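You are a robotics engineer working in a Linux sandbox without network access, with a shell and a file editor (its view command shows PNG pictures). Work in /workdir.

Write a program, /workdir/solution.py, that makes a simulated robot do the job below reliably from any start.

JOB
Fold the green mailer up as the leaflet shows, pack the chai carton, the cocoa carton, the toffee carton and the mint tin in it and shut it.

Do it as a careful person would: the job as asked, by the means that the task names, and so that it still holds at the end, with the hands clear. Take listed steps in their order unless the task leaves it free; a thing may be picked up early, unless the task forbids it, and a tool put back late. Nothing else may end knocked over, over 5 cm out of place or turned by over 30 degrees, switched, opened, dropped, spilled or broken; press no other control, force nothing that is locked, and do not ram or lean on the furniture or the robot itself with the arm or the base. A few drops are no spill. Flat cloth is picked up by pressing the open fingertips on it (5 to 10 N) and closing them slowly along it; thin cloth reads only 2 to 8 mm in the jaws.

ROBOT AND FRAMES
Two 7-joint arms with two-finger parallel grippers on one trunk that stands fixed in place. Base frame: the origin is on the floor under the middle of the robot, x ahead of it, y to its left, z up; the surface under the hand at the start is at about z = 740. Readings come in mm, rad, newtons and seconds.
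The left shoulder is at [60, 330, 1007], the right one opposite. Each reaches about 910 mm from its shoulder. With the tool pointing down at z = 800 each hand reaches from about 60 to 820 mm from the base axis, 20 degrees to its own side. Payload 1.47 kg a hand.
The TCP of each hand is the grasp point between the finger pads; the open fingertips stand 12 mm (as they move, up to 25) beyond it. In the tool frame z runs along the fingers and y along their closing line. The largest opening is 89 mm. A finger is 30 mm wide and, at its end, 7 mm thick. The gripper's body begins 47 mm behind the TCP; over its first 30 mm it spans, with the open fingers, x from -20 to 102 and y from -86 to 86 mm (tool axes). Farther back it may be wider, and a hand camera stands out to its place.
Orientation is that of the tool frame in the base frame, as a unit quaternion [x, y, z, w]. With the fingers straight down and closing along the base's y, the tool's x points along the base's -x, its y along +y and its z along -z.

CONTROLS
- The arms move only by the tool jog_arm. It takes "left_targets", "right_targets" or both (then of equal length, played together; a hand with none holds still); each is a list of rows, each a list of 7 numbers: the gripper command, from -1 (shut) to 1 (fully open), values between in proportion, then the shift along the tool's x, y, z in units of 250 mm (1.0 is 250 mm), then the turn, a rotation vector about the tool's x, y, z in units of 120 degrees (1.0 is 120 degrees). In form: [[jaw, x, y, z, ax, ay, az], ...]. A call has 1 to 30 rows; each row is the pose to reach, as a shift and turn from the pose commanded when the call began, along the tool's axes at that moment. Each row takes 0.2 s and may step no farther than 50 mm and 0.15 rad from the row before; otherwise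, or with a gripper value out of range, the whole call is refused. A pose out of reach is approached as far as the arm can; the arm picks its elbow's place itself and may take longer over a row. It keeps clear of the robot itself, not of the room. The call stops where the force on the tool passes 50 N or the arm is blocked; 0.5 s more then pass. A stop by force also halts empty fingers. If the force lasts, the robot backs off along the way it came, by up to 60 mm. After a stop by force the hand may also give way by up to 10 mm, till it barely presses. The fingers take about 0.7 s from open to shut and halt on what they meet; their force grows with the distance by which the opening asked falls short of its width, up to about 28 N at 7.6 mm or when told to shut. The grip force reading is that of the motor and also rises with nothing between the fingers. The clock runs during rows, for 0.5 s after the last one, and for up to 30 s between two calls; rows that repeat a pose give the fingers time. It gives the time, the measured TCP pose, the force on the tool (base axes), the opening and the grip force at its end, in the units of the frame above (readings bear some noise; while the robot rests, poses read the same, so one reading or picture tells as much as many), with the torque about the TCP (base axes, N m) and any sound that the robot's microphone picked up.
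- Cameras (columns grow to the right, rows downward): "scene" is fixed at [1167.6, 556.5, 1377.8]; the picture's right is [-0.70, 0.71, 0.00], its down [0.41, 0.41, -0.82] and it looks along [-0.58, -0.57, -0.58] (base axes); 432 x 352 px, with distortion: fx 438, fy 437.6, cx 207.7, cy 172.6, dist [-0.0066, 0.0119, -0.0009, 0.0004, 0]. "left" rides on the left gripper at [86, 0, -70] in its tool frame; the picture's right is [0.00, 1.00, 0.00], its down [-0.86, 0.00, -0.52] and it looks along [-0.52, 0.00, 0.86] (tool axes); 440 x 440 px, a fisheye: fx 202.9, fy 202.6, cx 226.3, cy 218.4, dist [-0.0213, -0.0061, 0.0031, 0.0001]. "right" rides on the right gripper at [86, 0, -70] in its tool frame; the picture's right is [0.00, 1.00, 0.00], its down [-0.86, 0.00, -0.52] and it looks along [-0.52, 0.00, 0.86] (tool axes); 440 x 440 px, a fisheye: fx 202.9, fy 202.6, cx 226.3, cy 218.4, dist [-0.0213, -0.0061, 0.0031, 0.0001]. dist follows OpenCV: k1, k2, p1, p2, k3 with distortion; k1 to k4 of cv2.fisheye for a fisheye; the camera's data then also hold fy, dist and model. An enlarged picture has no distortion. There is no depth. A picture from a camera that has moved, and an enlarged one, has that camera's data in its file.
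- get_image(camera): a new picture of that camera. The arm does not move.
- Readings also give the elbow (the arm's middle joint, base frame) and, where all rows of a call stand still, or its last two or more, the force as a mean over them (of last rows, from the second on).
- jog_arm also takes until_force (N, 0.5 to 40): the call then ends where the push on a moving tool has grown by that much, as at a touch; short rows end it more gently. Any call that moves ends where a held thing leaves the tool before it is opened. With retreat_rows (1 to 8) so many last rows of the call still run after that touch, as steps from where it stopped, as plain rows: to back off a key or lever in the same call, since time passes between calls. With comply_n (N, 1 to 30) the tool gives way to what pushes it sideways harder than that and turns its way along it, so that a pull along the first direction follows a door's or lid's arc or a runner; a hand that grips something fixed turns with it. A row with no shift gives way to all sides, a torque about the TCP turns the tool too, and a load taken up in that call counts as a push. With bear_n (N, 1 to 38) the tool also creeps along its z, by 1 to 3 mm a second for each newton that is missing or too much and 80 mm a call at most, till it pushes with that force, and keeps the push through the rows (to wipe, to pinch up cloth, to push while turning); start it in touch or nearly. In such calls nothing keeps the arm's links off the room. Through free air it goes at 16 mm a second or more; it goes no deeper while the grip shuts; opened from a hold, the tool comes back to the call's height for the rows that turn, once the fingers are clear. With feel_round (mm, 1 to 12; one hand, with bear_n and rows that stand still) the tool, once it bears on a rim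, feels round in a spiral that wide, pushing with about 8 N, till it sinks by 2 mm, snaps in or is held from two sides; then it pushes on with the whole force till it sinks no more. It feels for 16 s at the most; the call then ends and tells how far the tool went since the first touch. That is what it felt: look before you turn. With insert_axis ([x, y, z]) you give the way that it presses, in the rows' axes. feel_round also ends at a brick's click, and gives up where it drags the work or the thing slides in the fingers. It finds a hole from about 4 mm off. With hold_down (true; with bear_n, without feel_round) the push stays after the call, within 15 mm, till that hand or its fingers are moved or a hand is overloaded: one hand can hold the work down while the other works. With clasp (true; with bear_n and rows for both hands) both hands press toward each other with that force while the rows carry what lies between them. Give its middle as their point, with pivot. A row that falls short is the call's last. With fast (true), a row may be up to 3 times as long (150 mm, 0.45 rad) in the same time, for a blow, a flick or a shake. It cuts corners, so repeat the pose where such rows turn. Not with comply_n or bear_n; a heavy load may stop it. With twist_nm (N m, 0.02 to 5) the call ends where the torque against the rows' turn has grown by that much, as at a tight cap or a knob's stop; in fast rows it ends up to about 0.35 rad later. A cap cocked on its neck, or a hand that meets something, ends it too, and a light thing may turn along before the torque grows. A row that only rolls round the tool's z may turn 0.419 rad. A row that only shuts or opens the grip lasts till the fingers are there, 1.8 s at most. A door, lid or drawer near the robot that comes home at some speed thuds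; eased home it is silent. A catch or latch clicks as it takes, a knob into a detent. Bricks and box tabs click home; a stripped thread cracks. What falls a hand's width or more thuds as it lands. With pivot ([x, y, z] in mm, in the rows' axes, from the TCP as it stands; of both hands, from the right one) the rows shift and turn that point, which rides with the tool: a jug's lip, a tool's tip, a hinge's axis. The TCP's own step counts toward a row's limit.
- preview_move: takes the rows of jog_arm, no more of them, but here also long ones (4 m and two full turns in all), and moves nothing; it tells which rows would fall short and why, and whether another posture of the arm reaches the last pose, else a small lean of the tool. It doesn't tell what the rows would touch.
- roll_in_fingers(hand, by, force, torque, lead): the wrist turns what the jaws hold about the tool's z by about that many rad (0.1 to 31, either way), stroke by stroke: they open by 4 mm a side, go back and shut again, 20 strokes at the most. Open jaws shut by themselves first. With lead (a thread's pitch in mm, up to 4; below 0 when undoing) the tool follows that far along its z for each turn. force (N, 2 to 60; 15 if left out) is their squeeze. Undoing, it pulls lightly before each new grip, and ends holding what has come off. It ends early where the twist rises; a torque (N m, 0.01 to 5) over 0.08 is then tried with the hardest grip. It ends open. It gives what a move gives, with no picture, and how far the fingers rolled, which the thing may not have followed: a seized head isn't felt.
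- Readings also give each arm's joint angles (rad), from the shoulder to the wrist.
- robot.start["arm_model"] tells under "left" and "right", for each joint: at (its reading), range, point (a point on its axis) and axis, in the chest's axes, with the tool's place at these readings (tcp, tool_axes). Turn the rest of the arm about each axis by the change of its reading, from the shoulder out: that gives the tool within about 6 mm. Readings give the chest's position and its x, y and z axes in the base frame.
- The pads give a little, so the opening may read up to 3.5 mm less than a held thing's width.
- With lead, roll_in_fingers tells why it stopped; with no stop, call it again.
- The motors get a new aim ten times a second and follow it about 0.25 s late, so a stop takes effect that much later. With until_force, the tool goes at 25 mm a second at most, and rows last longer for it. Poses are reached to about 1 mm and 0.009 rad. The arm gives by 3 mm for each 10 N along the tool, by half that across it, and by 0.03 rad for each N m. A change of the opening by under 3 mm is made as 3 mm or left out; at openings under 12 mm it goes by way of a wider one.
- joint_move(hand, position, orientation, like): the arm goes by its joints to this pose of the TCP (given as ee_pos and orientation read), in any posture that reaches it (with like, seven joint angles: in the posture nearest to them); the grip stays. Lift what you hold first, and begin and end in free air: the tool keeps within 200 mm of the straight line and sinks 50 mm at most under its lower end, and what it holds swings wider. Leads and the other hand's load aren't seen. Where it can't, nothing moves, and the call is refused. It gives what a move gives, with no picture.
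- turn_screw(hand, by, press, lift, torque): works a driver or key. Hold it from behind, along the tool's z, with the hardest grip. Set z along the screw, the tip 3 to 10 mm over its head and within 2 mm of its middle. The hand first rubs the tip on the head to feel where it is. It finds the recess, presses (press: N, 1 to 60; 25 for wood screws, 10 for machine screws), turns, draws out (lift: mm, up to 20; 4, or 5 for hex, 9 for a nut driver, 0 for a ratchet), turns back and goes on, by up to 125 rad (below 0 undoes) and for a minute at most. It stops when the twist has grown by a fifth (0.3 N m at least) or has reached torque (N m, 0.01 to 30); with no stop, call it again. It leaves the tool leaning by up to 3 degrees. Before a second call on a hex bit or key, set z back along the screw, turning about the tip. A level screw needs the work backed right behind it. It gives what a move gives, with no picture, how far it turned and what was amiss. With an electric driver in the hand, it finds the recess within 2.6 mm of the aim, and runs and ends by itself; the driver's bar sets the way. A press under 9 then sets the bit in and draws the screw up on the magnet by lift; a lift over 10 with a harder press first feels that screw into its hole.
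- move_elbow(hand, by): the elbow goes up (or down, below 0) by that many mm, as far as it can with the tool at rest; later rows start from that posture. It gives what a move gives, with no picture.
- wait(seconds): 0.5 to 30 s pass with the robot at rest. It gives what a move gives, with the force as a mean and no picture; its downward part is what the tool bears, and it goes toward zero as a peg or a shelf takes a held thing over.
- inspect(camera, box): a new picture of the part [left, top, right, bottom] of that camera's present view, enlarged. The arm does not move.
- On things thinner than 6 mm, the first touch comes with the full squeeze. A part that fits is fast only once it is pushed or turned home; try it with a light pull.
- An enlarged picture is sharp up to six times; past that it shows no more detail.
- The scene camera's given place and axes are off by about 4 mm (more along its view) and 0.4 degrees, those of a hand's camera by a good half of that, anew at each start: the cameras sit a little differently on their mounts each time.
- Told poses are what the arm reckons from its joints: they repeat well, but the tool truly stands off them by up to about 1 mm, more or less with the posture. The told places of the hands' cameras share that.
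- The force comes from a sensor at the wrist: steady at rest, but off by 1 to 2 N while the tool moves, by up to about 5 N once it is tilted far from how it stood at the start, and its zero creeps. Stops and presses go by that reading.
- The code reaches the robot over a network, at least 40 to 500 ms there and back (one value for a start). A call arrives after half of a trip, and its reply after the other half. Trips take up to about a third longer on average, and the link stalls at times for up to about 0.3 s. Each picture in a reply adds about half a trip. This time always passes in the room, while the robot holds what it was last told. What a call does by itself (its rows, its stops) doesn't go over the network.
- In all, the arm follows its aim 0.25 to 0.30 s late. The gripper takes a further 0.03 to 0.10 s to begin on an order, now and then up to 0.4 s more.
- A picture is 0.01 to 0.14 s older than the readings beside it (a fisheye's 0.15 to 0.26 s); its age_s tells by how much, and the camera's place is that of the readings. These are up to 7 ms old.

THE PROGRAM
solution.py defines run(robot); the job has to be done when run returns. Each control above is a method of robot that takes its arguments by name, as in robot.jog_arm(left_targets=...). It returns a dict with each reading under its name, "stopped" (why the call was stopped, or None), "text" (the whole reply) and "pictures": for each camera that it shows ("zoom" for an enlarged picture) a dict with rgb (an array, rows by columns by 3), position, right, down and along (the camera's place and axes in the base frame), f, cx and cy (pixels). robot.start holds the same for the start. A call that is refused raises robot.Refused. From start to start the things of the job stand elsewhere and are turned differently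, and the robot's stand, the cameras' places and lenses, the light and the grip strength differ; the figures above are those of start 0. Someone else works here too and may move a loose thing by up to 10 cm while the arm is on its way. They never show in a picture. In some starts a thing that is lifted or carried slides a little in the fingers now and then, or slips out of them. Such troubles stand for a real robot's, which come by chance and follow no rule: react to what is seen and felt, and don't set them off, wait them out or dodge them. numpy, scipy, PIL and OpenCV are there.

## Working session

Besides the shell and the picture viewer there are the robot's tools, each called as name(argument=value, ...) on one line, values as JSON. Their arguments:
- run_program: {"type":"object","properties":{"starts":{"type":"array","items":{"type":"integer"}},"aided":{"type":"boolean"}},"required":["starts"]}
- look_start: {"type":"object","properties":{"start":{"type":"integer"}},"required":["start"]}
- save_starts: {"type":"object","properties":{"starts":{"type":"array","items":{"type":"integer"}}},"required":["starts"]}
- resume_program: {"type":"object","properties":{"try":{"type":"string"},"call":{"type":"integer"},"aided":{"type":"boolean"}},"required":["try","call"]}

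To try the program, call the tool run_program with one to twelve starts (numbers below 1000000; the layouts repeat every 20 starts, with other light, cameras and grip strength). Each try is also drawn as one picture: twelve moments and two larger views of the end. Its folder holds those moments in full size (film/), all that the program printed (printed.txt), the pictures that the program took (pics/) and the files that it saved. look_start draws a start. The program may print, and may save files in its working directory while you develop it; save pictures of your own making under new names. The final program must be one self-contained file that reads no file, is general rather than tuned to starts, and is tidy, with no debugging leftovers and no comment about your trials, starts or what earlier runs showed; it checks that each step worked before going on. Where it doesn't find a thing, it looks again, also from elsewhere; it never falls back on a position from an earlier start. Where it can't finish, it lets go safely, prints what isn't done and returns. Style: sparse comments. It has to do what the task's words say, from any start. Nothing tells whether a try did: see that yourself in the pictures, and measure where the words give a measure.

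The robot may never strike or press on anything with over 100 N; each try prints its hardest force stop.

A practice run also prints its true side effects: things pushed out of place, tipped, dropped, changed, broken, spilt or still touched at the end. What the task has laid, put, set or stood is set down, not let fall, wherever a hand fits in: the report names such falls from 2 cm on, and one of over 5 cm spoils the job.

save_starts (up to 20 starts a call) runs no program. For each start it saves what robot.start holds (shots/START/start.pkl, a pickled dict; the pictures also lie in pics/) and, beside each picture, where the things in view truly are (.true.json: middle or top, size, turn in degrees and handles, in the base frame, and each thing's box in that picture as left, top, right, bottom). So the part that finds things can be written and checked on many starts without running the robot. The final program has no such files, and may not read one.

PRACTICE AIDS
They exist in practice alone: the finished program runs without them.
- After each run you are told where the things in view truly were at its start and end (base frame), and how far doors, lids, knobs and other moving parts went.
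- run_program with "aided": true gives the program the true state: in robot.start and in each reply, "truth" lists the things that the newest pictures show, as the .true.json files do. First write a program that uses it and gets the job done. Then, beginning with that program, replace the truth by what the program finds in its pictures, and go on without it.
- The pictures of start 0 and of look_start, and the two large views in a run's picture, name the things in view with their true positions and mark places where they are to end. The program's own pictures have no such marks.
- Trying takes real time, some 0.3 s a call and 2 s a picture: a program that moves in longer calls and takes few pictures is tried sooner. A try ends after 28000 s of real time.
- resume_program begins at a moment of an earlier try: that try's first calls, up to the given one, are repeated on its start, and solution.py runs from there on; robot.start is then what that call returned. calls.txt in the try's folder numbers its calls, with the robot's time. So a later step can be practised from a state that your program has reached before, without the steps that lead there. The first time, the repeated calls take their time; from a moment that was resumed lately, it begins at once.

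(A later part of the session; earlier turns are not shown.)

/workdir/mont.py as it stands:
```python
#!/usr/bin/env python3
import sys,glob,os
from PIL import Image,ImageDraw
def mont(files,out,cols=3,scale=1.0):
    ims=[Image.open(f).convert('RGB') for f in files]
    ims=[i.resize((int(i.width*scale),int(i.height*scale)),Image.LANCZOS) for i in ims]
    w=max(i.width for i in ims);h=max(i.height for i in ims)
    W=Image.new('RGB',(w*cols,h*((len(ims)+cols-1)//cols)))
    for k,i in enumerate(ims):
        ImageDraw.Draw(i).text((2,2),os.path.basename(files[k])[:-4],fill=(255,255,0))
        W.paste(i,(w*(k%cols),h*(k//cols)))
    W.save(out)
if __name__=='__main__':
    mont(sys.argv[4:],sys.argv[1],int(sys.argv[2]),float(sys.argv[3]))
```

run_program(starts=[23,25,28,29,32,34,35,37], aided=true)

```text
start 23: the program ran to its end; ended at 564 s after 382 calls; force stops 0; side effects: none; picture: runs/032_start23/film.png
truly, at the start (base frame, mm): green mailer middle [502.0, 108.0, 741.0], turned 176.0 degrees; chai carton middle [775.0, 148.0, 751.0], turned 76.0 degrees; green mailer inside top [502.0, 104.0, 743.0], turned 176.0 degrees; cocoa carton middle [749.0, -80.0, 750.0], turned -170.0 degrees; toffee carton middle [772.0, -7.0, 750.0], turned 163.0 degrees; mint tin middle [654.0, -178.0, 749.0], turned 172.0 degrees; green mailer right front ear middle [400.0, 194.0, 741.0], turned to -0.0 degrees (shut 90.0, open 0.0); green mailer right outer wall middle [385.0, 116.0, 741.0], turned to -0.0 degrees (shut 90.0, open 0.0); green mailer front wall middle [508.0, 188.0, 741.0], turned to 0.0 degrees (shut 90.0, open 0.0); green mailer right wall top middle [352.0, 118.0, 741.0], turned to -0.0 degrees (shut 90.0, open 0.0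); green mailer right inner wall middle [321.0, 121.0, 741.0], turned to -0.0 degrees (shut 90.0, open 0.0); leaflet middle [501.0, -344.0, 873.0], turned -180.0 degrees; green mailer tuck flap middle [485.0, -126.0, 741.0], turned to -0.0 degrees (shut 90.0, open 0.0); green mailer right back ear middle [389.0, 36.0, 741.0], turned to 0.0 degrees (shut 90.0, open 0.0); green mailer back wall middle [496.0, 27.0, 741.0], turned to -0.0 degrees (shut 90.0, open 0.0); green mailer lid middle [490.0, -52.0, 741.0], turned to -0.0 degrees (shut 90.0, open 0.0)
truly, at the end (base frame, mm): green mailer middle [463.0, 120.0, 741.0], turned 85.0 degrees; green mailer right wall top middle [470.0, 205.0, 800.0], turned to 81.0 degrees (shut 90.0, open 0.0); green mailer right front ear middle [500.0, 203.0, 769.0], turned to 89.5 degrees (shut 90.0, open 0.0); green mailer right outer wall middle [471.0, 208.0, 771.0], turned to 89.6 degrees (shut 90.0, open 0.0); leaflet middle [501.0, -344.0, 873.0], turned -180.0 degrees; green mailer right lid wing middle [469.0, 196.0, 777.0], turned to 92.9 degrees (shut 90.0, open 0.0); green mailer right inner wall middle [470.0, 201.0, 772.0], turned to 98.2 degrees (shut 90.0, open 0.0); green mailer lid middle [463.0, 120.0, 798.0], turned to 90.8 degrees (shut 90.0, open 0.0); green mailer front wall middle [515.0, 116.0, 770.0], turned to 89.2 degrees (shut 90.0, open 0.0); green mailer tuck flap middle [512.0, 116.0, 770.0], turned to 88.7 degrees (shut 90.0, open 0.0); green mailer back wall middle [412.0, 124.0, 771.0], turned to 91.2 degrees (shut 90.0, open 0.0); green mailer left wall top middle [456.0, 35.0, 800.0], turned to 79.7 degrees (shut 90.0, open 0.0); green mailer left lid wing middle [456.0, 45.0, 777.0], turned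 to 93.1 degrees (shut 90.0, open 0.0); green mailer left inner wall middle [456.0, 39.0, 773.0], turned to 99.4 degrees (shut 90.0, open 0.0); green mailer left outer wall middle [456.0, 32.0, 771.0], turned to 89.6 degrees (shut 90.0, open 0.0)
truly, parts that move: green mailer right front ear turns from 90 (shut) to 0 (open) degrees: -0 at the start, -27.8 to 161.3 on the way, 89.5 at the end; green mailer right outer wall turns from 90 (shut) to 0 (open) degrees: -0 at the start, -4.4 to 90.5 on the way, 89.6 at the end; green mailer front wall turns from 90 (shut) to 0 (open) degrees: 0 at the start, 0 to 148.5 on the way, 89.2 at the end; green mailer right wall top turns from 90 (shut) to 0 (open) degrees: -0 at the start, -1.4 to 99.1 on the way, 81 at the end; green mailer right inner wall turns from 90 (shut) to 0 (open) degrees: -0 at the start, -1 to 109 on the way, 98.2 at the end; green mailer tuck flap turns from 90 (shut) to 0 (open) degrees: -0 at the start, -0 to 122.7 on the way, 88.7 at the end; green mailer right back ear turns from 90 (shut) to 0 (open) degrees: 0 at the start, -0.9 to 155.5 on the way, 89.4 at the end; green mailer back wall turns from 90 (shut) to 0 (open) degrees: -0 at the start, -0 to 136.3 on the way, 91.2 at the end

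start 25: the program ran to its end; ended at 708 s after 454 calls; force stops 0; side effects: none; picture: runs/032_start25/film.png
truly, at the start (base frame, mm): green mailer middle [476.0, 83.0, 741.0], turned 175.0 degrees; chai carton middle [761.0, -144.0, 751.0], turned -167.0 degrees; green mailer inside top [475.0, 79.0, 743.0], turned 175.0 degrees; cocoa carton middle [780.0, 99.0, 750.0], turned -168.0 degrees; toffee carton middle [676.0, -38.0, 750.0], turned 179.0 degrees; mint tin middle [890.0, -154.0, 749.0], turned -101.0 degrees; leaflet middle [510.0, -322.0, 873.0], turned -180.0 degrees; green mailer left front ear middle [590.0, 152.0, 741.0], turned to -0.0 degrees (shut 90.0, open 0.0); green mailer front wall middle [483.0, 163.0, 741.0], turned to 0.0 degrees (shut 90.0, open 0.0); green mailer tuck flap middle [454.0, -151.0, 741.0], turned to -0.0 degrees (shut 90.0, open 0.0); green mailer left outer wall middle [593.0, 72.0, 741.0], turned to -0.0 degrees (shut 90.0, open 0.0); green mailer left wall top middle [625.0, 69.0, 741.0], turned to -0.0 degrees (shut 90.0, open 0.0); green mailer lid middle [461.0, -76.0, 741.0], turned to -0.0 degrees (shut 90.0, open 0.0); green mailer left inner wall middle [656.0, 66.0, 741.0], turned to -0.0 degrees (shut 90.0, open 0.0); green mailer left lid wing middle [559.0, -85.0, 741.0], turned to 0.0 degrees (shut 90.0, open 0.0); green mailer right front ear middle [376.0, 171.0, 741.0], turned to -0.0 degrees (shut 90.0, open 0.0)
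truly, at the end (base frame, mm): green mailer middle [523.0, 126.0, 741.0], turned 66.0 degrees; chai carton middle [537.0, 150.0, 772.0], turned 156.0 degrees; cocoa carton middle [514.0, 99.0, 773.0], turned 156.0 degrees; toffee carton middle [514.0, 102.0, 753.0], turned 157.0 degrees; mint tin middle [538.0, 151.0, 752.0], turned 156.0 degrees; green mailer right lid wing middle [541.0, 201.0, 839.0], turned to 92.6 degrees (shut 90.0, open 0.0); green mailer right wall top middle [557.0, 204.0, 800.0], turned to 82.1 degrees (shut 90.0, open 0.0); green mailer tuck flap middle [528.0, 123.0, 881.0], turned to 97.1 degrees (shut 90.0, open 0.0); green mailer right outer wall middle [559.0, 207.0, 771.0], turned to 89.6 degrees (shut 90.0, open 0.0); green mailer lid middle [492.0, 139.0, 846.0], turned to 20.1 degrees (shut 90.0, open 0.0); green mailer right inner wall middle [556.0, 200.0, 772.0], turned to 97.2 degrees (shut 90.0, open 0.0); green mailer right front ear middle [584.0, 192.0, 769.0], turned to 89.4 degrees (shut 90.0, open 0.0); leaflet middle [510.0, -322.0, 873.0], turned -180.0 degrees; green mailer back wall middle [476.0, 146.0, 771.0], turned to 90.2 degrees (shut 90.0, open 0.0); green mailer front wall middle [570.0, 105.0, 770.0], turned to 89.7 degrees (shut 90.0, open 0.0); green mailer left lid wing middle [449.0, 51.0, 848.0], turned to -9.5 degrees (shut 90.0, open 0.0)
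truly, parts that move: green mailer left front ear turns from 90 (shut) to 0 (open) degrees: -0 at the start, -27.8 to 154.8 on the way, 89.4 at the end; green mailer front wall turns from 90 (shut) to 0 (open) degrees: 0 at the start, 0 to 148.4 on the way, 89.7 at the end; green mailer tuck flap turns from 90 (shut) to 0 (open) degrees: -0 at the start, -0 to 172 on the way, 97.1 at the end; green mailer left outer wall turns from 90 (shut) to 0 (open) degrees: -0 at the start, -0 to 90.5 on the way, 89.5 at the end; green mailer left wall top turns from 90 (shut) to 0 (open) degrees: -0 at the start, -0 to 94.8 on the way, 89.2 at the end; green mailer lid turns from 90 (shut) to 0 (open) degrees: -0 at the start, -1.3 to 50.6 on the way, 20.1 at the end; green mailer left inner wall turns from 90 (shut) to 0 (open) degrees: -0 at the start, -0 to 110.5 on the way, 90 at the end; green mailer left lid wing turns from 90 (shut) to 0 (open) degrees: 0 at the start, -71.1 to 163.5 on the way, -9.5 at the end

start 28: the program ran to its end; ended at 629 s after 424 calls; force stops 0; side effects: none; picture: runs/032_start28/film.png
truly, at the start (base frame, mm): green mailer middle [488.0, -58.0, 741.0], turned -179.0 degrees; chai carton middle [711.0, -154.0, 751.0], turned 68.0 degrees; green mailer inside top [488.0, -62.0, 743.0], turned -179.0 degrees; cocoa carton middle [888.0, -259.0, 750.0], turned 91.0 degrees; toffee carton middle [725.0, -268.0, 750.0], turned 114.0 degrees; mint tin middle [810.0, -225.0, 749.0], turned -132.0 degrees; leaflet middle [573.0, -447.0, 873.0], turned -180.0 degrees; green mailer tuck flap middle [492.0, -293.0, 741.0], turned to -0.0 degrees (shut 90.0, open 0.0); green mailer lid middle [491.0, -218.0,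 741.0], turned to -0.0 degrees (shut 90.0, open 0.0); green mailer right lid wing middle [393.0, -220.0, 741.0], turned to 0.0 degrees (shut 90.0, open 0.0); green mailer right front ear middle [378.0, 18.0, 741.0], turned to -0.0 degrees (shut 90.0, open 0.0); green mailer back wall middle [489.0, -139.0, 741.0], turned to -0.0 degrees (shut 90.0, open 0.0); green mailer left lid wing middle [589.0, -216.0, 741.0], turned to 0.0 degrees (shut 90.0, open 0.0); green mailer right back ear middle [382.0, -140.0, 741.0], turned to 0.0 degrees (shut 90.0, open 0.0); green mailer front wall middle [486.0, 22.0, 741.0], turned to 0.0 degrees (shut 90.0, open 0.0); green mailer right outer wall middle [370.0, -61.0, 741.0], turned to -0.0 degrees (shut 90.0, open 0.0)
truly, at the end (base frame, mm): green mailer middle [465.0, 23.0, 741.0], turned 87.0 degrees; green mailer right wall top middle [469.0, 108.0, 800.0], turned to 82.0 degrees (shut 90.0, open 0.0); leaflet middle [573.0, -447.0, 873.0], turned -180.0 degrees; green mailer right front ear middle [498.0, 107.0, 769.0], turned to 89.4 degrees (shut 90.0, open 0.0); green mailer right outer wall middle [469.0, 111.0, 771.0], turned to 89.6 degrees (shut 90.0, open 0.0); green mailer right lid wing middle [468.0, 99.0, 777.0], turned to 93.4 degrees (shut 90.0, open 0.0); green mailer right inner wall middle [468.0, 104.0, 772.0], turned to 97.3 degrees (shut 90.0, open 0.0); green mailer lid middle [464.0, 23.0, 798.0], turned to 90.2 degrees (shut 90.0, open 0.0); green mailer tuck flap middle [514.0, 21.0, 771.0], turned to 89.3 degrees (shut 90.0, open 0.0); green mailer front wall middle [517.0, 21.0, 770.0], turned to 89.2 degrees (shut 90.0, open 0.0); green mailer back wall middle [414.0, 25.0, 771.0], turned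 to 91.2 degrees (shut 90.0, open 0.0); green mailer left wall top middle [461.0, -62.0, 800.0], turned to 78.3 degrees (shut 90.0, open 0.0); green mailer left lid wing middle [461.0, -52.0, 777.0], turned to 94.2 degrees (shut 90.0, open 0.0); green mailer left inner wall middle [461.0, -58.0, 773.0], turned to 100.8 degrees (shut 90.0, open 0.0); green mailer left outer wall middle [461.0, -65.0, 771.0], turned to 89.6 degrees (shut 90.0, open 0.0)
truly, parts that move: green mailer tuck flap turns from 90 (shut) to 0 (open) degrees: -0 at the start, -0 to 123.2 on the way, 89.3 at the end; green mailer lid turns from 90 (shut) to 0 (open) degrees: -0 at the start, -0.8 to 90.2 on the way, 90.2 at the end; green mailer right lid wing turns from 90 (shut) to 0 (open) degrees: 0 at the start, 0 to 162.9 on the way, 93.4 at the end; green mailer right front ear turns from 90 (shut) to 0 (open) degrees: -0 at the start, -27.8 to 163.1 on the way, 89.4 at the end; green mailer back wall turns from 90 (shut) to 0 (open) degrees: -0 at the start, -0 to 136.3 on the way, 91.2 at the end; green mailer left lid wing turns from 90 (shut) to 0 (open) degrees: 0 at the start, 0 to 164.6 on the way, 94.2 at the end; green mailer right back ear turns from 90 (shut) to 0 (open) degrees: 0 at the start, -0.8 to 156.3 on the way, 89.4 at the end; green mailer front wall turns from 90 (shut) to 0 (open) degrees: 0 at the start, -0.1 to 148.2 on the way, 89.2 at the end

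start 29: the program ran to its end; ended at 735 s after 459 calls; force stops 0; side effects: none; picture: runs/032_start29/film.png
truly, at the start (base frame, mm): green mailer middle [508.0, -51.0, 741.0], turned 26.0 degrees; chai carton middle [821.0, 71.0, 751.0], turned 111.0 degrees; green mailer inside top [506.0, -47.0, 743.0], turned 26.0 degrees; cocoa carton middle [814.0, -291.0, 750.0], turned -136.0 degrees; toffee carton middle [774.0, -83.0, 750.0], turned -56.0 degrees; mint tin middle [766.0, -209.0, 749.0], turned -36.0 degrees; green mailer left front ear middle [446.0, -169.0, 741.0], turned to -0.0 degrees (shut 90.0, open 0.0); leaflet middle [509.0, -394.0, 873.0], turned -175.0 degrees; green mailer tuck flap middle [404.0, 160.0, 741.0], turned to -0.0 degrees (shut 90.0, open 0.0); green mailer lid middle [437.0, 92.0, 741.0], turned to -0.0 degrees (shut 90.0, open 0.0); green mailer left wall top middle [373.0, -117.0, 741.0], turned to -0.0 degrees (shut 90.0, open 0.0); green mailer left outer wall middle [402.0, -103.0, 741.0], turned to -0.0 degrees (shut 90.0, open 0.0); green mailer left inner wall middle [345.0, -131.0, 741.0], turned to -0.0 degrees (shut 90.0, open 0.0); green mailer right lid wing middle [526.0, 136.0, 741.0], turned to 0.0 degrees (shut 90.0, open 0.0); green mailer back wall middle [472.0, 22.0, 741.0], turned to -0.0 degrees (shut 90.0, open 0.0); green mailer front wall middle [543.0, -123.0, 741.0], turned to 0.0 degrees (shut 90.0, open 0.0)
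truly, at the end (base frame, mm): green mailer middle [523.0, 30.0, 741.0], turned 67.0 degrees; chai carton middle [533.0, 57.0, 772.0], turned -22.0 degrees; cocoa carton middle [515.0, 1.0, 773.0], turned 157.0 degrees; toffee carton middle [515.0, 5.0, 753.0], turned -23.0 degrees; mint tin middle [532.0, 57.0, 752.0], turned -21.0 degrees; green mailer right lid wing middle [541.0, 104.0, 838.0], turned to 95.6 degrees (shut 90.0, open 0.0); green mailer right wall top middle [556.0, 109.0, 800.0], turned to 82.3 degrees (shut 90.0, open 0.0); green mailer tuck flap middle [532.0, 26.0, 878.0], turned to 98.0 degrees (shut 90.0, open 0.0); green mailer right outer wall middle [557.0, 112.0, 771.0], turned to 89.6 degrees (shut 90.0, open 0.0); green mailer lid middle [494.0, 42.0, 846.0], turned to 22.5 degrees (shut 90.0, open 0.0); green mailer right inner wall middle [555.0, 105.0, 772.0], turned to 96.9 degrees (shut 90.0, open 0.0); leaflet middle [509.0, -394.0, 873.0], turned -175.0 degrees; green mailer back wall middle [476.0, 50.0, 771.0], turned to 90.4 degrees (shut 90.0, open 0.0); green mailer front wall middle [571.0, 10.0, 770.0], turned to 89.7 degrees (shut 90.0, open 0.0); green mailer left lid wing middle [454.0, -47.0, 847.0], turned to -9.2 degrees (shut 90.0, open 0.0); green mailer left wall top middle [490.0, -49.0, 800.0], turned to 84.4 degrees (shut 90.0, open 0.0)
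truly, parts that move: green mailer left front ear turns from 90 (shut) to 0 (open) degrees: -0 at the start, -27.8 to 156.5 on the way, 89.4 at the end; green mailer tuck flap turns from 90 (shut) to 0 (open) degrees: -0 at the start, -0 to 171.9 on the way, 98 at the end; green mailer lid turns from 90 (shut) to 0 (open) degrees: -0 at the start, -1.1 to 52.2 on the way, 22.5 at the end; green mailer left wall top turns from 90 (shut) to 0 (open) degrees: -0 at the start, -0 to 95.1 on the way, 84.4 at the end; green mailer left outer wall turns from 90 (shut) to 0 (open) degrees: -0 at the start, -0 to 90.5 on the way, 89.5 at the end; green mailer left inner wall turns from 90 (shut) to 0 (open) degrees: -0 at the start, -0 to 110.7 on the way, 94.9 at the end; green mailer right lid wing turns from 90 (shut) to 0 (open) degrees: 0 at the start, 0 to 166.8 on the way, 95.6 at the end; green mailer back wall turns from 90 (shut) to 0 (open) degrees: -0 at the start, -0.2 to 136.4 on the way, 90.4 at the end

start 32: the program ran to its end; ended at 815 s after 445 calls; force stops 0; side effects: none; picture: runs/032_start32/film.png
truly, at the start (base frame, mm): green mailer middle [610.0, 74.0, 741.0], turned 67.0 degrees; chai carton middle [813.0, 168.0, 751.0], turned 165.0 degrees; green mailer inside top [606.0, 75.0, 743.0], turned 67.0 degrees; cocoa carton middle [811.0, 38.0, 750.0], turned 162.0 degrees; toffee carton middle [776.0, -57.0, 750.0], turned 162.0 degrees; mint tin middle [743.0, -146.0, 749.0], turned -93.0 degrees; leaflet middle [579.0, -322.0, 873.0], turned -178.0 degrees; green mailer left inner wall middle [538.0, -93.0, 741.0], turned to -0.0 degrees (shut 90.0, open 0.0); green mailer left wall top middle [550.0,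 -64.0, 741.0], turned to -0.0 degrees (shut 90.0, open 0.0); green mailer left outer wall middle [563.0, -34.0, 741.0], turned to -0.0 degrees (shut 90.0, open 0.0); green mailer right lid wing middle [502.0, 227.0, 741.0], turned to 0.0 degrees (shut 90.0, open 0.0); green mailer left front ear middle [640.0, -56.0, 741.0], turned to -0.0 degrees (shut 90.0, open 0.0); green mailer tuck flap middle [394.0, 167.0, 741.0], turned to -0.0 degrees (shut 90.0, open 0.0); green mailer lid middle [463.0, 137.0, 741.0], turned to -0.0 degrees (shut 90.0, open 0.0); green mailer left back ear middle [495.0, 7.0, 741.0], turned to 0.0 degrees (shut 90.0, open 0.0); green mailer right back ear middle [580.0, 204.0, 741.0], turned to 0.0 degrees (shut 90.0, open 0.0)
truly, at the end (base frame, mm): green mailer middle [461.0, 120.0, 741.0], turned 89.0 degrees; leaflet middle [579.0, -322.0, 873.0], turned -178.0 degrees; green mailer right wall top middle [462.0, 206.0, 800.0], turned to 80.6 degrees (shut 90.0, open 0.0); green mailer right front ear middle [492.0, 205.0, 769.0], turned to 89.4 degrees (shut 90.0, open 0.0); green mailer right outer wall middle [462.0, 209.0, 771.0], turned to 89.6 degrees (shut 90.0, open 0.0); green mailer right lid wing middle [462.0, 196.0, 777.0], turned to 93.9 degrees (shut 90.0, open 0.0); green mailer right inner wall middle [462.0, 202.0, 772.0], turned to 98.6 degrees (shut 90.0, open 0.0); green mailer lid middle [461.0, 120.0, 798.0], turned to 90.4 degrees (shut 90.0, open 0.0); green mailer front wall middle [513.0, 120.0, 770.0], turned to 89.1 degrees (shut 90.0, open 0.0); green mailer tuck flap middle [510.0, 120.0, 771.0], turned to 89.2 degrees (shut 90.0, open 0.0); green mailer back wall middle [410.0, 121.0, 771.0], turned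 to 91.3 degrees (shut 90.0, open 0.0); green mailer left wall top middle [460.0, 35.0, 800.0], turned to 80.1 degrees (shut 90.0, open 0.0); green mailer left inner wall middle [460.0, 39.0, 772.0], turned to 99.0 degrees (shut 90.0, open 0.0); green mailer left outer wall middle [460.0, 32.0, 771.0], turned to 89.6 degrees (shut 90.0, open 0.0)
truly, parts that move: green mailer left inner wall turns from 90 (shut) to 0 (open) degrees: -0 at the start, -0 to 109.9 on the way, 99 at the end; green mailer left wall top turns from 90 (shut) to 0 (open) degrees: -0 at the start, -0 to 94.9 on the way, 80.1 at the end; green mailer left outer wall turns from 90 (shut) to 0 (open) degrees: -0 at the start, -0 to 90.5 on the way, 89.6 at the end; green mailer right lid wing turns from 90 (shut) to 0 (open) degrees: 0 at the start, 0 to 162.8 on the way, 93.9 at the end; green mailer left front ear turns from 90 (shut) to 0 (open) degrees: -0 at the start, -27.8 to 156.1 on the way, 89.5 at the end; green mailer tuck flap turns from 90 (shut) to 0 (open) degrees: -0 at the start, -0 to 123.7 on the way, 89.2 at the end; green mailer lid turns from 90 (shut) to 0 (open) degrees: -0 at the start, -0.9 to 90.4 on the way, 90.4 at the end; green mailer left back ear turns from 90 (shut) to 0 (open) degrees: 0 at the start, -1.2 to 156.7 on the way, 89.5 at the end

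start 34: the program ran to its end; ended at 614 s after 406 calls; force stops 0; side effects: none; picture: runs/032_start34/film.png
truly, at the start (base frame, mm): green mailer middle [535.0, 80.0, 741.0], turned -169.0 degrees; chai carton middle [807.0, -165.0, 751.0], turned -14.0 degrees; green mailer inside top [536.0, 76.0, 743.0], turned -169.0 degrees; cocoa carton middle [815.0, 82.0, 750.0], turned -63.0 degrees; toffee carton middle [850.0, 178.0, 750.0], turned -92.0 degrees; mint tin middle [796.0, -40.0, 749.0], turned 173.0 degrees; leaflet middle [556.0, -337.0, 873.0], turned -176.0 degrees; green mailer tuck flap middle [580.0, -150.0, 741.0], turned to -0.0 degrees (shut 90.0, open 0.0); green mailer right lid wing middle [470.0, -95.0, 741.0], turned to 0.0 degrees (shut 90.0, open 0.0); green mailer lid middle [566.0, -77.0, 741.0], turned to -0.0 degrees (shut 90.0, open 0.0); green mailer right back ear middle [445.0, -18.0, 741.0], turned to 0.0 degrees (shut 90.0, open 0.0); green mailer back wall middle [551.0, 1.0, 741.0], turned to -0.0 degrees (shut 90.0, open 0.0); green mailer front wall middle [520.0, 159.0, 741.0], turned to 0.0 degrees (shut 90.0, open 0.0); green mailer left lid wing middle [662.0, -58.0, 741.0], turned to 0.0 degrees (shut 90.0, open 0.0); green mailer right front ear middle [415.0, 137.0, 741.0], turned to -0.0 degrees (shut 90.0, open 0.0); green mailer left front ear middle [626.0, 178.0, 741.0], turned to -0.0 degrees (shut 90.0, open 0.0)
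truly, at the end (base frame, mm): green mailer middle [466.0, 123.0, 741.0], turned 88.0 degrees; green mailer right wall top middle [468.0, 208.0, 800.0], turned to 80.5 degrees (shut 90.0, open 0.0); leaflet middle [556.0, -337.0, 873.0], turned -176.0 degrees; green mailer right front ear middle [497.0, 207.0, 769.0], turned to 89.4 degrees (shut 90.0, open 0.0); green mailer right outer wall middle [468.0, 211.0, 771.0], turned to 89.6 degrees (shut 90.0, open 0.0); green mailer right lid wing middle [467.0, 199.0, 777.0], turned to 93.4 degrees (shut 90.0, open 0.0); green mailer right inner wall middle [468.0, 204.0, 772.0], turned to 98.7 degrees (shut 90.0, open 0.0); green mailer lid middle [465.0, 123.0, 798.0], turned to 90.9 degrees (shut 90.0, open 0.0); green mailer front wall middle [518.0, 122.0, 770.0], turned to 89.3 degrees (shut 90.0, open 0.0); green mailer tuck flap middle [515.0, 122.0, 770.0], turned to 88.7 degrees (shut 90.0, open 0.0); green mailer back wall middle [415.0, 124.0, 771.0], turned to 91.1 degrees (shut 90.0, open 0.0); green mailer left wall top middle [463.0, 38.0, 800.0], turned to 80.1 degrees (shut 90.0, open 0.0); green mailer left lid wing middle [463.0, 47.0, 777.0], turned to 93.5 degrees (shut 90.0, open 0.0); green mailer left inner wall middle [464.0, 42.0, 772.0], turned to 99.1 degrees (shut 90.0, open 0.0); green mailer left outer wall middle [463.0, 35.0, 771.0], turned to 89.6 degrees (shut 90.0, open 0.0)
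truly, parts that move: green mailer tuck flap turns from 90 (shut) to 0 (open) degrees: -0 at the start, -0 to 122.8 on the way, 88.7 at the end; green mailer right lid wing turns from 90 (shut) to 0 (open) degrees: 0 at the start, 0 to 163.7 on the way, 93.4 at the end; green mailer lid turns from 90 (shut) to 0 (open) degrees: -0 at the start, -0.9 to 90.9 on the way, 90.9 at the end; green mailer right back ear turns from 90 (shut) to 0 (open) degrees: 0 at the start, -0.8 to 155.3 on the way, 89.4 at the end; green mailer back wall turns from 90 (shut) to 0 (open) degrees: -0 at the start, -0 to 136.4 on the way, 91.1 at the end; green mailer front wall turns from 90 (shut) to 0 (open) degrees: 0 at the start, 0 to 148.5 on the way, 89.3 at the end; green mailer left lid wing turns from 90 (shut) to 0 (open) degrees: 0 at the start, 0 to 161.8 on the way, 93.5 at the end; green mailer right front ear turns from 90 (shut) to 0 (open) degrees: -0 at the start, -27.8 to 159.6 on the way, 89.4 at the end

start 35: the program ran to its end; ended at 603 s after 399 calls; force stops 0; side effects: none; picture: runs/032_start35/film.png
truly, at the start (base frame, mm): green mailer middle [565.0, 4.0, 741.0], turned 41.0 degrees; chai carton middle [737.0, -76.0, 751.0], turned -86.0 degrees; green mailer inside top [562.0, 7.0, 743.0], turned 41.0 degrees; cocoa carton middle [814.0, -73.0, 750.0], turned 79.0 degrees; toffee carton middle [717.0, -267.0, 750.0], turned -94.0 degrees; mint tin middle [680.0, -164.0, 749.0], turned 36.0 degrees; green mailer lid middle [461.0, 124.0, 741.0], turned to -0.0 degrees (shut 90.0, open 0.0); green mailer tuck flap middle [411.0, 181.0, 741.0], turned to -0.0 degrees (shut 90.0, open 0.0); green mailer left lid wing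 middle [386.0, 60.0, 741.0], turned to 0.0 degrees (shut 90.0, open 0.0); green mailer right lid wing middle [534.0, 189.0, 741.0], turned to -0.0 degrees (shut 90.0, open 0.0); green mailer back wall middle [512.0, 65.0, 741.0], turned to -0.0 degrees (shut 90.0, open 0.0); green mailer left back ear middle [432.0, -7.0, 741.0], turned to 0.0 degrees (shut 90.0, open 0.0); green mailer right back ear middle [594.0, 134.0, 741.0], turned to 0.0 degrees (shut 90.0, open 0.0); leaflet middle [513.0, -429.0, 873.0], turned 176.0 degrees; green mailer left outer wall middle [476.0, -73.0, 741.0], turned to -0.0 degrees (shut 90.0, open 0.0); green mailer right outer wall middle [654.0, 81.0, 741.0], turned to -0.0 degrees (shut 90.0, open 0.0)
truly, at the end (base frame, mm): green mailer middle [488.0, 26.0, 741.0], turned 91.0 degrees; green mailer right wall top middle [486.0, 111.0, 800.0], turned to 80.8 degrees (shut 90.0, open 0.0); green mailer right front ear middle [515.0, 112.0, 769.0], turned to 89.4 degrees (shut 90.0, open 0.0); green mailer right outer wall middle [486.0, 115.0, 771.0], turned to 89.6 degrees (shut 90.0, open 0.0); green mailer right lid wing middle [486.0, 102.0, 777.0], turned to 92.4 degrees (shut 90.0, open 0.0); green mailer right inner wall middle [486.0, 108.0, 772.0], turned to 98.4 degrees (shut 90.0, open 0.0); leaflet middle [513.0, -429.0, 873.0], turned 176.0 degrees; green mailer lid middle [487.0, 26.0, 798.0], turned to 90.1 degrees (shut 90.0, open 0.0); green mailer tuck flap middle [537.0, 27.0, 772.0], turned to 89.5 degrees (shut 90.0, open 0.0); green mailer front wall middle [539.0, 27.0, 770.0], turned to 89.1 degrees (shut 90.0, open 0.0); green mailer back wall middle [437.0, 25.0, 771.0], turned to 91.3 degrees (shut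 90.0, open 0.0); green mailer left wall top middle [489.0, -59.0, 800.0], turned to 79.5 degrees (shut 90.0, open 0.0); green mailer left front ear middle [519.0, -58.0, 769.0], turned to 89.5 degrees (shut 90.0, open 0.0); green mailer left inner wall middle [489.0, -55.0, 773.0], turned to 99.6 degrees (shut 90.0, open 0.0); green mailer left outer wall middle [489.0, -62.0, 771.0], turned to 89.6 degrees (shut 90.0, open 0.0)
truly, parts that move: green mailer lid turns from 90 (shut) to 0 (open) degrees: -0 at the start, -0.6 to 90.1 on the way, 90.1 at the end; green mailer tuck flap turns from 90 (shut) to 0 (open) degrees: -0 at the start, -0 to 123.4 on the way, 89.5 at the end; green mailer left lid wing turns from 90 (shut) to 0 (open) degrees: 0 at the start, 0 to 165.7 on the way, 94.3 at the end; green mailer right lid wing turns from 90 (shut) to 0 (open) degrees: -0 at the start, -0 to 162 on the way, 92.4 at the end; green mailer back wall turns from 90 (shut) to 0 (open) degrees: -0 at the start, -0.1 to 136.4 on the way, 91.3 at the end; green mailer left back ear turns from 90 (shut) to 0 (open) degrees: 0 at the start, -1.4 to 154.7 on the way, 89.5 at the end; green mailer right back ear turns from 90 (shut) to 0 (open) degrees: 0 at the start, -1 to 154.9 on the way, 89.4 at the end; green mailer left outer wall turns from 90 (shut) to 0 (open) degrees: -0 at the start, -0 to 90.5 on the way, 89.6 at the end

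start 37: the program ran to its end; ended at 599 s after 393 calls; force stops 0; side effects: none; picture: runs/032_start37/film.png
truly, at the start (base frame, mm): green mailer middle [447.0, 65.0, 741.0], turned 157.0 degrees; chai carton middle [767.0, 6.0, 751.0], turned 3.0 degrees; green mailer inside top [446.0, 61.0, 743.0], turned 157.0 degrees; cocoa carton middle [664.0, -119.0, 750.0], turned 152.0 degrees; toffee carton middle [817.0, -86.0, 750.0], turned 84.0 degrees; mint tin middle [674.0, 156.0, 749.0], turned 37.0 degrees; green mailer left lid wing middle [476.0, -121.0, 741.0], turned to 0.0 degrees (shut 90.0, open 0.0); green mailer tuck flap middle [356.0, -152.0, 741.0], turned to -0.0 degrees (shut 90.0, open 0.0); green mailer front wall middle [478.0, 139.0, 741.0], turned to 0.0 degrees (shut 90.0, open 0.0); green mailer lid middle [386.0, -82.0, 741.0], turned to -0.0 degrees (shut 90.0, open 0.0); green mailer right front ear middle [379.0, 179.0, 741.0], turned to -0.0 degrees (shut 90.0, open 0.0); leaflet middle [613.0, -301.0, 873.0], turned -179.0 degrees; green mailer left back ear middle [516.0, -50.0, 741.0], turned to 0.0 degrees (shut 90.0, open 0.0); green mailer back wall middle [416.0, -10.0, 741.0], turned to -0.0 degrees (shut 90.0, open 0.0); green mailer left front ear middle [577.0, 96.0, 741.0], turned to -0.0 degrees (shut 90.0, open 0.0); green mailer right outer wall middle [339.0, 110.0, 741.0], turned to -0.0 degrees (shut 90.0, open 0.0)
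truly, at the end (base frame, mm): green mailer middle [466.0, 139.0, 741.0], turned 90.0 degrees; leaflet middle [613.0, -301.0, 873.0], turned -179.0 degrees; green mailer right wall top middle [466.0, 224.0, 800.0], turned to 81.7 degrees (shut 90.0, open 0.0); green mailer right front ear middle [496.0, 223.0, 769.0], turned to 89.4 degrees (shut 90.0, open 0.0); green mailer right outer wall middle [466.0, 227.0, 771.0], turned to 89.6 degrees (shut 90.0, open 0.0); green mailer right lid wing middle [466.0, 214.0, 777.0], turned to 94.3 degrees (shut 90.0, open 0.0); green mailer right inner wall middle [466.0, 220.0, 772.0], turned to 97.5 degrees (shut 90.0, open 0.0); green mailer lid middle [465.0, 139.0, 798.0], turned to 90.0 degrees (shut 90.0, open 0.0); green mailer tuck flap middle [515.0, 138.0, 772.0], turned to 89.6 degrees (shut 90.0, open 0.0); green mailer front wall middle [517.0, 138.0, 770.0], turned to 89.2 degrees (shut 90.0, open 0.0); green mailer back wall middle [415.0, 139.0, 771.0], turned to 91.2 degrees (shut 90.0, open 0.0); green mailer left wall top middle [465.0, 53.0, 800.0], turned to 80.8 degrees (shut 90.0, open 0.0); green mailer left lid wing middle [464.0, 63.0, 777.0], turned to 95.0 degrees (shut 90.0, open 0.0); green mailer left front ear middle [494.0, 53.0, 769.0], turned to 89.4 degrees (shut 90.0, open 0.0); green mailer left inner wall middle [465.0, 57.0, 772.0], turned to 98.3 degrees (shut 90.0, open 0.0); cardamom pot middle [850.0, 155.0, 777.0], turned -171.0 degrees
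truly, parts that move: green mailer left lid wing turns from 90 (shut) to 0 (open) degrees: 0 at the start, 0 to 165.9 on the way, 95 at the end; green mailer tuck flap turns from 90 (shut) to 0 (open) degrees: -0 at the start, -0 to 125.5 on the way, 89.6 at the end; green mailer front wall turns from 90 (shut) to 0 (open) degrees: 0 at the start, 0 to 147.9 on the way, 89.2 at the end; green mailer lid turns from 90 (shut) to 0 (open) degrees: -0 at the start, -2.1 to 90 on the way, 90 at the end; green mailer right front ear turns from 90 (shut) to 0 (open) degrees: -0 at the start, -27.5 to 159.3 on the way, 89.4 at the end; green mailer left back ear turns from 90 (shut) to 0 (open) degrees: 0 at the start, -1.4 to 152.7 on the way, 89.5 at the end; green mailer back wall turns from 90 (shut) to 0 (open) degrees: -0 at the start, -0.1 to 136.3 on the way, 91.2 at the end; green mailer left front ear turns from 90 (shut) to 0 (open) degrees: -0 at the start, -27.5 to 156.4 on the way, 89.4 at the end
```

```bash
cd /workdir && for r in 25 29 35 23; do echo == $r; grep -A$([ $r = 25 ] && echo 14 || echo 9) 'STEP shut' runs/032_start$r/log.txt | sed -E 's/ q[-0-9., ]*\|/ |/' | cut -c1-150; done; grep -h -E 'retry|FAILED|Not done' runs/032*/log.txt; grep -c retry runs/032*/log.txt | tr '\n' ' '
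```

```text
== 25
STEP shut #424 t659
#425 t667 |R -89,-3,65 o0 F-1,-0,-1 |   
#426 t668 |R -89,-3,62 o0 F-1,-1,-0 |   
#427 t669 |R -88,-3,61 o0 F-2,1,3 |   
#428 t670 |R -88,-3,60 o0 F-2,3,8 |   
#429 t671 |   
#430 t671 |R F-3,3,11 T18,-15,8 |   
#431 t674 |L 0,64,207 o50 |   
#432 t676 |L 0,37,150 o54 F-0,-1,1 | tf=90  
#433 t678 |L 1,14,134 o49 F4,10,8 T37,-9,-25 |R -91,-10,59 o0 F-4,-7,7 T55,-10,-26 | M -1,-14,1 83 t0 mint 27,-19,12 174 t0 toff -27,-13,13 173 t0 cha
#434 t680 |L 3,-2,117 o47 F10,12,11 T6,23,-45 |R -96,-13,60 o0 F-9,-11,7 T74,-32,-35 | M -7,-39,1 68 t0 mint 20,-52,12 158 t0 toff -32,-32,13 158 t0 c
#435 t682 |L 5,-14,101 o42 F9,6,9 T4,25,-31 |R -95,-12,60 o0 F-11,-6,8 T25,-60,-4 | M -11,-60,1 54 t0 mint 11,-79,12 143 t0 toff -34,-47,13 144 t0 cha
#436 t683 |L 4,-20,97 o44 F12,13,25 T-58,-14,-76 |R -97,-12,59 o0 F-13,-7,5 T6,-98,13 | M -13,-67,1 50 t0 mint 8,-87,12 139 t0 toff -33,-52,13 140 t0 
#437 t684 |L 1,-30,95 o44 F7,6,36 T-63,-83,-127 |R -102,-9,53 o0 F-20,-5,-1 T35,-100,4 | M -9,-70,2 49 t0 mint 11,-91,12 139 t0 toff -29,-56,13 139 t0
#438 t685 |L -1,-32,95 o44 F7,9,44 T-65,-97,-123 |R -103,-9,52 o0 F-20,-6,-4 T47,-104,-12 |   
== 29
STEP shut #429 t679
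#430 t687 |R -89,-4,65 o0 F-0,0,1 |   
#431 t688 |R -89,-3,62 o0 F0,0,1 |   
#432 t689 |R -88,-4,60 o0 F-1,2,5 |   
#433 t690 |R F-1,2,9 |   
#434 t691 |R -88,-4,60 o0 F-1,3,12 |   
#435 t695 |L 1,64,207 o50 |R -89,-5,59 o0 F-2,3,11 |   
#436 t696 |L 0,37,150 o54 F0,-0,2 | tf=90  
#437 t698 |L 2,14,134 o48 F3,9,5 T18,-10,-21 |R -91,-10,59 o0 F-3,-6,7 T36,3,-26 | M -0,-14,1 84 t0 mint 27,-17,12 -5 t0 toff -26,-11,13 -5 t0 chai 28
#438 t700 |L 4,-3,118 o46 F9,9,8 T-11,19,-38 |R -95,-12,60 o0 F-10,-9,8 T59,-31,-32 | M -6,-41,1 66 t0 mint 20,-53,12 -23 t0 toff -30,-31,13 -23 t0 ch
== 35
STEP shut #369 t555
#370 t561 |R -89,-3,66 o0 F-0,-0,1 | llw=98  
#371 t562 |R -89,-4,63 o0 F-0,-2,3 T16,-10,-3 |   
#372 t564 |R -89,-5,60 o0 F-0,-2,3 T16,-14,-4 | mint 27,1,12 1 t0 llw=102 lid=3  
#373 t564 |R F-1,-1,8 T17,-15,-2 |   
#374 t565 |R F-1,1,13 T21,-17,-3 |   
#375 t568 |L -0,64,208 o50 |   
#376 t570 |L -0,37,151 o54 F-1,-0,2 | tf=86  
#377 t572 |L 1,11,133 o47 F0,-0,2 |R -90,-3,54 o0 F-2,-1,1 | M 4,2,1 91 t0 mint 32,2,12 1 t0 toff -23,0,13 -179 t0 chai 33,1,32 0 t0 coco -24,-2,33 -1
#378 t573 |   
== 23
STEP shut #353 t521
#354 t527 |R -89,-3,66 o0 F-1,-1,1 | llw=98  
#355 t528 |R -88,-4,63 o0 F-1,-2,3 | mint 28,-1,12 177 t0 chai 29,1,32 -3 t0 lid=2  
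#356 t529 |R -88,-3,60 o0 F-1,-1,4 | M 1,2,1 87 t0 mint 28,1,12 176 t0 toff -25,1,13 176 t0 coco -27,-1,33 176 t0 llw=102 lid=4  
#357 t530 |R -88,-4,60 o0 F-2,1,9 T12,-15,1 |   
#358 t530 |R F-2,2,12 T14,-17,0 |   
#359 t533 |L 0,64,208 o50 F0,-1,0 |   
#360 t536 |L 0,38,150 o54 F-0,-1,2 | tf=87  
#361 t537 |L -0,11,138 o52 F2,3,11 T25,0,0 |R -91,-5,58 o0 F-5,-0,9 T32,-26,-5 | lid=12 tf=99  
#362 t539 |L 0,-5,118 o46 F1,3,8 T25,-2,-6 |R -91,-4,53 o0 F-3,-3,-2 T17,-13,-7 | M 6,1,1 87 t0 mint 34,-1,12 176 t0 toff -21,1,13 176 t0 chai 34,1,32
retry the mint tin is not square between the fingers
retry the mint tin is not square between the fingers
retry the toffee carton has been moved
FAILED the lid does not stay shut
Not done: shutting the lid (the lid does not stay shut).
retry the toffee carton slipped out of the fingers
retry the cocoa carton is not square between the fingers
retry the toffee carton has been moved
FAILED the lid does not stay shut
Not done: shutting the lid (the lid does not stay shut).
runs/032_start23/log.txt:0 runs/032_start25/log.txt:3 runs/032_start28/log.txt:2 runs/032_start29/log.txt:1 runs/032_start32/log.txt:0 runs/032_start34/log.txt:0 runs/032_start35/log.txt:0 runs/032_start37/log.txt:0 
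```

```bash
cd /workdir && for r in 25 23; do grep -B2 -A11 'STEP shut' runs/032_start$r/log.txt | sed -E 's/ q[-0-9., ]*\|/ |/; s/(mint|toff|chai|coco) [^ ]+ [^ ]+ t[0-9]+ //g' | grep -E 'END|#43[234]|#36[012]' | cut -c1-260; done; ls runs/032_start25/pics/*zoom.png | tail -2; python3 mont.py pics/m.png 2 1 $(ls runs/032_start25/pics/*zoom.png | tail -2) $(ls runs/032_start34/pics/*zoom.png | tail -2)
```

```text
END 465,114,89 s0.61 err -0.0,-0.7,0.0 E230 M 1,-0,1 89 t0 leaf 510,-322 bw=90 fw=90 lbe=90 lfe=89 liw=99 llw=94 low=90 lwt=80 rbe=89 rfe=89 riw=98 rlw=93 row=90 rwt=82 tf=71
#432 t676 |L 0,37,150 o54 F-0,-1,1 | tf=90  
#433 t678 |L 1,14,134 o49 F4,10,8 T37,-9,-25 |R -91,-10,59 o0 F-4,-7,7 T55,-10,-26 | M -1,-14,1 83 t0 llw=91 tf=119  
#434 t680 |L 3,-2,117 o47 F10,12,11 T6,23,-45 |R -96,-13,60 o0 F-9,-11,7 T74,-32,-35 | M -7,-39,1 68 t0 llw=85 lid=1 tf=148  
END 465,112,87 s0.58 err -1.5,-1.4,-0.6 E229 M 1,-1,1 88 t0 leaf 501,-344 bw=90 fw=89 lbe=90 lfe=89 liw=100 llw=93 low=90 lwt=80 rbe=89 rfe=89 riw=98 rlw=93 row=90 rwt=81 tf=70
#360 t536 |L 0,38,150 o54 F-0,-1,2 | tf=87  
#361 t537 |L -0,11,138 o52 F2,3,11 T25,0,0 |R -91,-5,58 o0 F-5,-0,9 T32,-26,-5 | lid=12 tf=99  
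#362 t539 |L 0,-5,118 o46 F1,3,8 T25,-2,-6 |R -91,-4,53 o0 F-3,-3,-2 T17,-13,-7 | M 6,1,1 87 t0 llw=129 lid=28 tf=108  
runs/032_start25/pics/452_zoom.png
runs/032_start25/pics/483_zoom.png
```

View /workdir/pics/m.png

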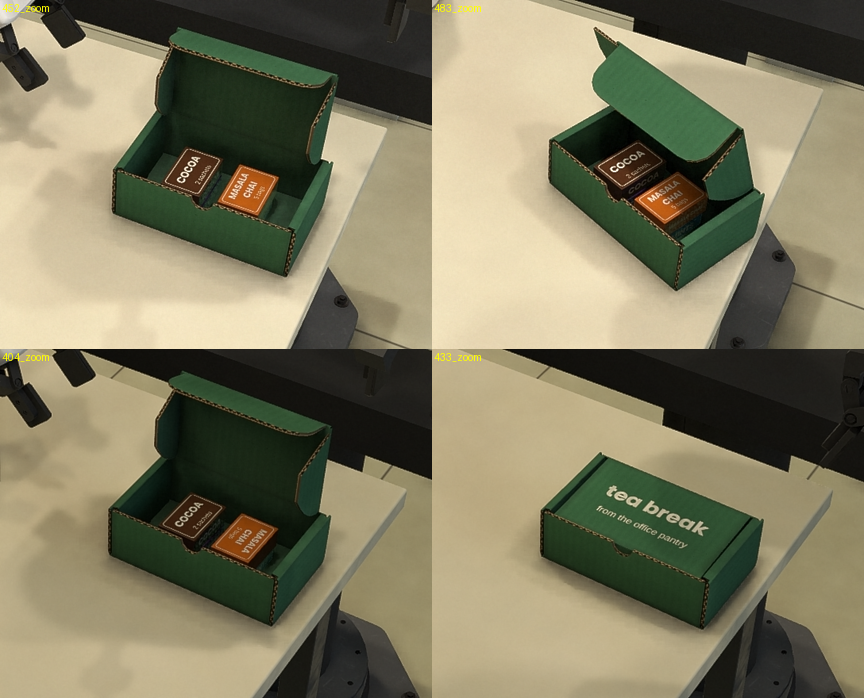

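```bash
cd /workdir && cat > lg.sh <<'E'
#!/bin/bash
# lg.sh run pattern before after
grep -B${3:-5} -A${4:-0} -E "$2" runs/$1/log.txt | sed -E 's/ q[-0-9., ]*\|/ |/; s/ t[0-9]+ \|/ |/; s/ t0//g' | grep -vE '^#[0-9]+ \| *$' | cut -c1-${5:-150}
E
./lg.sh 032_start25 retry 6; ./lg.sh 032_start28 retry 7;  ./lg.sh 032_start29 retry 3
```

```text
fetch mint tin -1 lean 45 to 655,-142 cost 45
#154 |R -270,-387,51 o82 |   
  SEE #158 mint tin 889,-156,78 s0.66 err -0.6,-1.5,-0.7
#159 |R -270,-422,15 o82 | leaf 1140,-288   
#160 |R -269,-422,16 o57 | mint -271,-425,12 -100   
retry the mint tin is not square between the fingers
--
fetch mint tin -1 lean 45 to 680,-142 cost 40
#172 |R -273,-386,51 o81 |   
  SEE #176 mint tin 887,-159,79 s0.65 err -0.9,-1.1,-0.5
#177 |R -273,-420,16 o81 | leaf 1140,-288   
#178 |R -273,-419,16 o57 | mint -275,-422,12 -99   
retry the mint tin is not square between the fingers
--
#232 |R -442,-154,359 o89 |   
pack toffee carton None 200
fetch toffee carton -1 lean 0 to 655,-52 cost 2
#233 |R -155,-209,57 o58 | toff -161,-260,10 179   
#234 | toff -165,-286,10 179   
  SEE #237 toffee carton NONE
retry the toffee carton has been moved
#216 |R -283,-264,7 o34 | toff -282,-264,12 115   
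#217 |R -283,-263,85 o29 F-0,-0,1 | toff -282,-262,10 115  stopped in row 2 (right hand): the held thing left the tool; the commanded pose is now the 
#218 |  stopped in row 1 (right hand): the held thing left the tool; the commanded pose is now the measured one 
#219 |R -284,-263,85 o29 |   
#220 |R -27,-88,87 o29 |   
  SEE #224 box 465,18,90 s0.41 err 0.5,1.7,-0.3 gap 2.7 1.2s
retry the toffee carton slipped out of the fingers
--
pack cocoa carton None 200
fetch cocoa carton -1 lean 15 to 730,-241 cost 1
#304 |R -249,-283,56 o62 F0,-1,0 |   
#305 |R -249,-283,57 o62 |   
  SEE #308 cocoa carton 753,-242,133 s0.26 err -0.7,0.4,0.4
#309 |R -257,-292,8 o62 | coco -200,-215,10 133   
#310 |R -257,-292,8 o35 |   
retry the cocoa carton is not square between the fingers
#255 |R -156,-240,57 o58 | toff -175,-234,10 -55   
#256 |R -157,-240,57 o58 | toff -203,-232,10 -55   
  SEE #259 toffee carton NONE
retry the toffee carton has been moved
```

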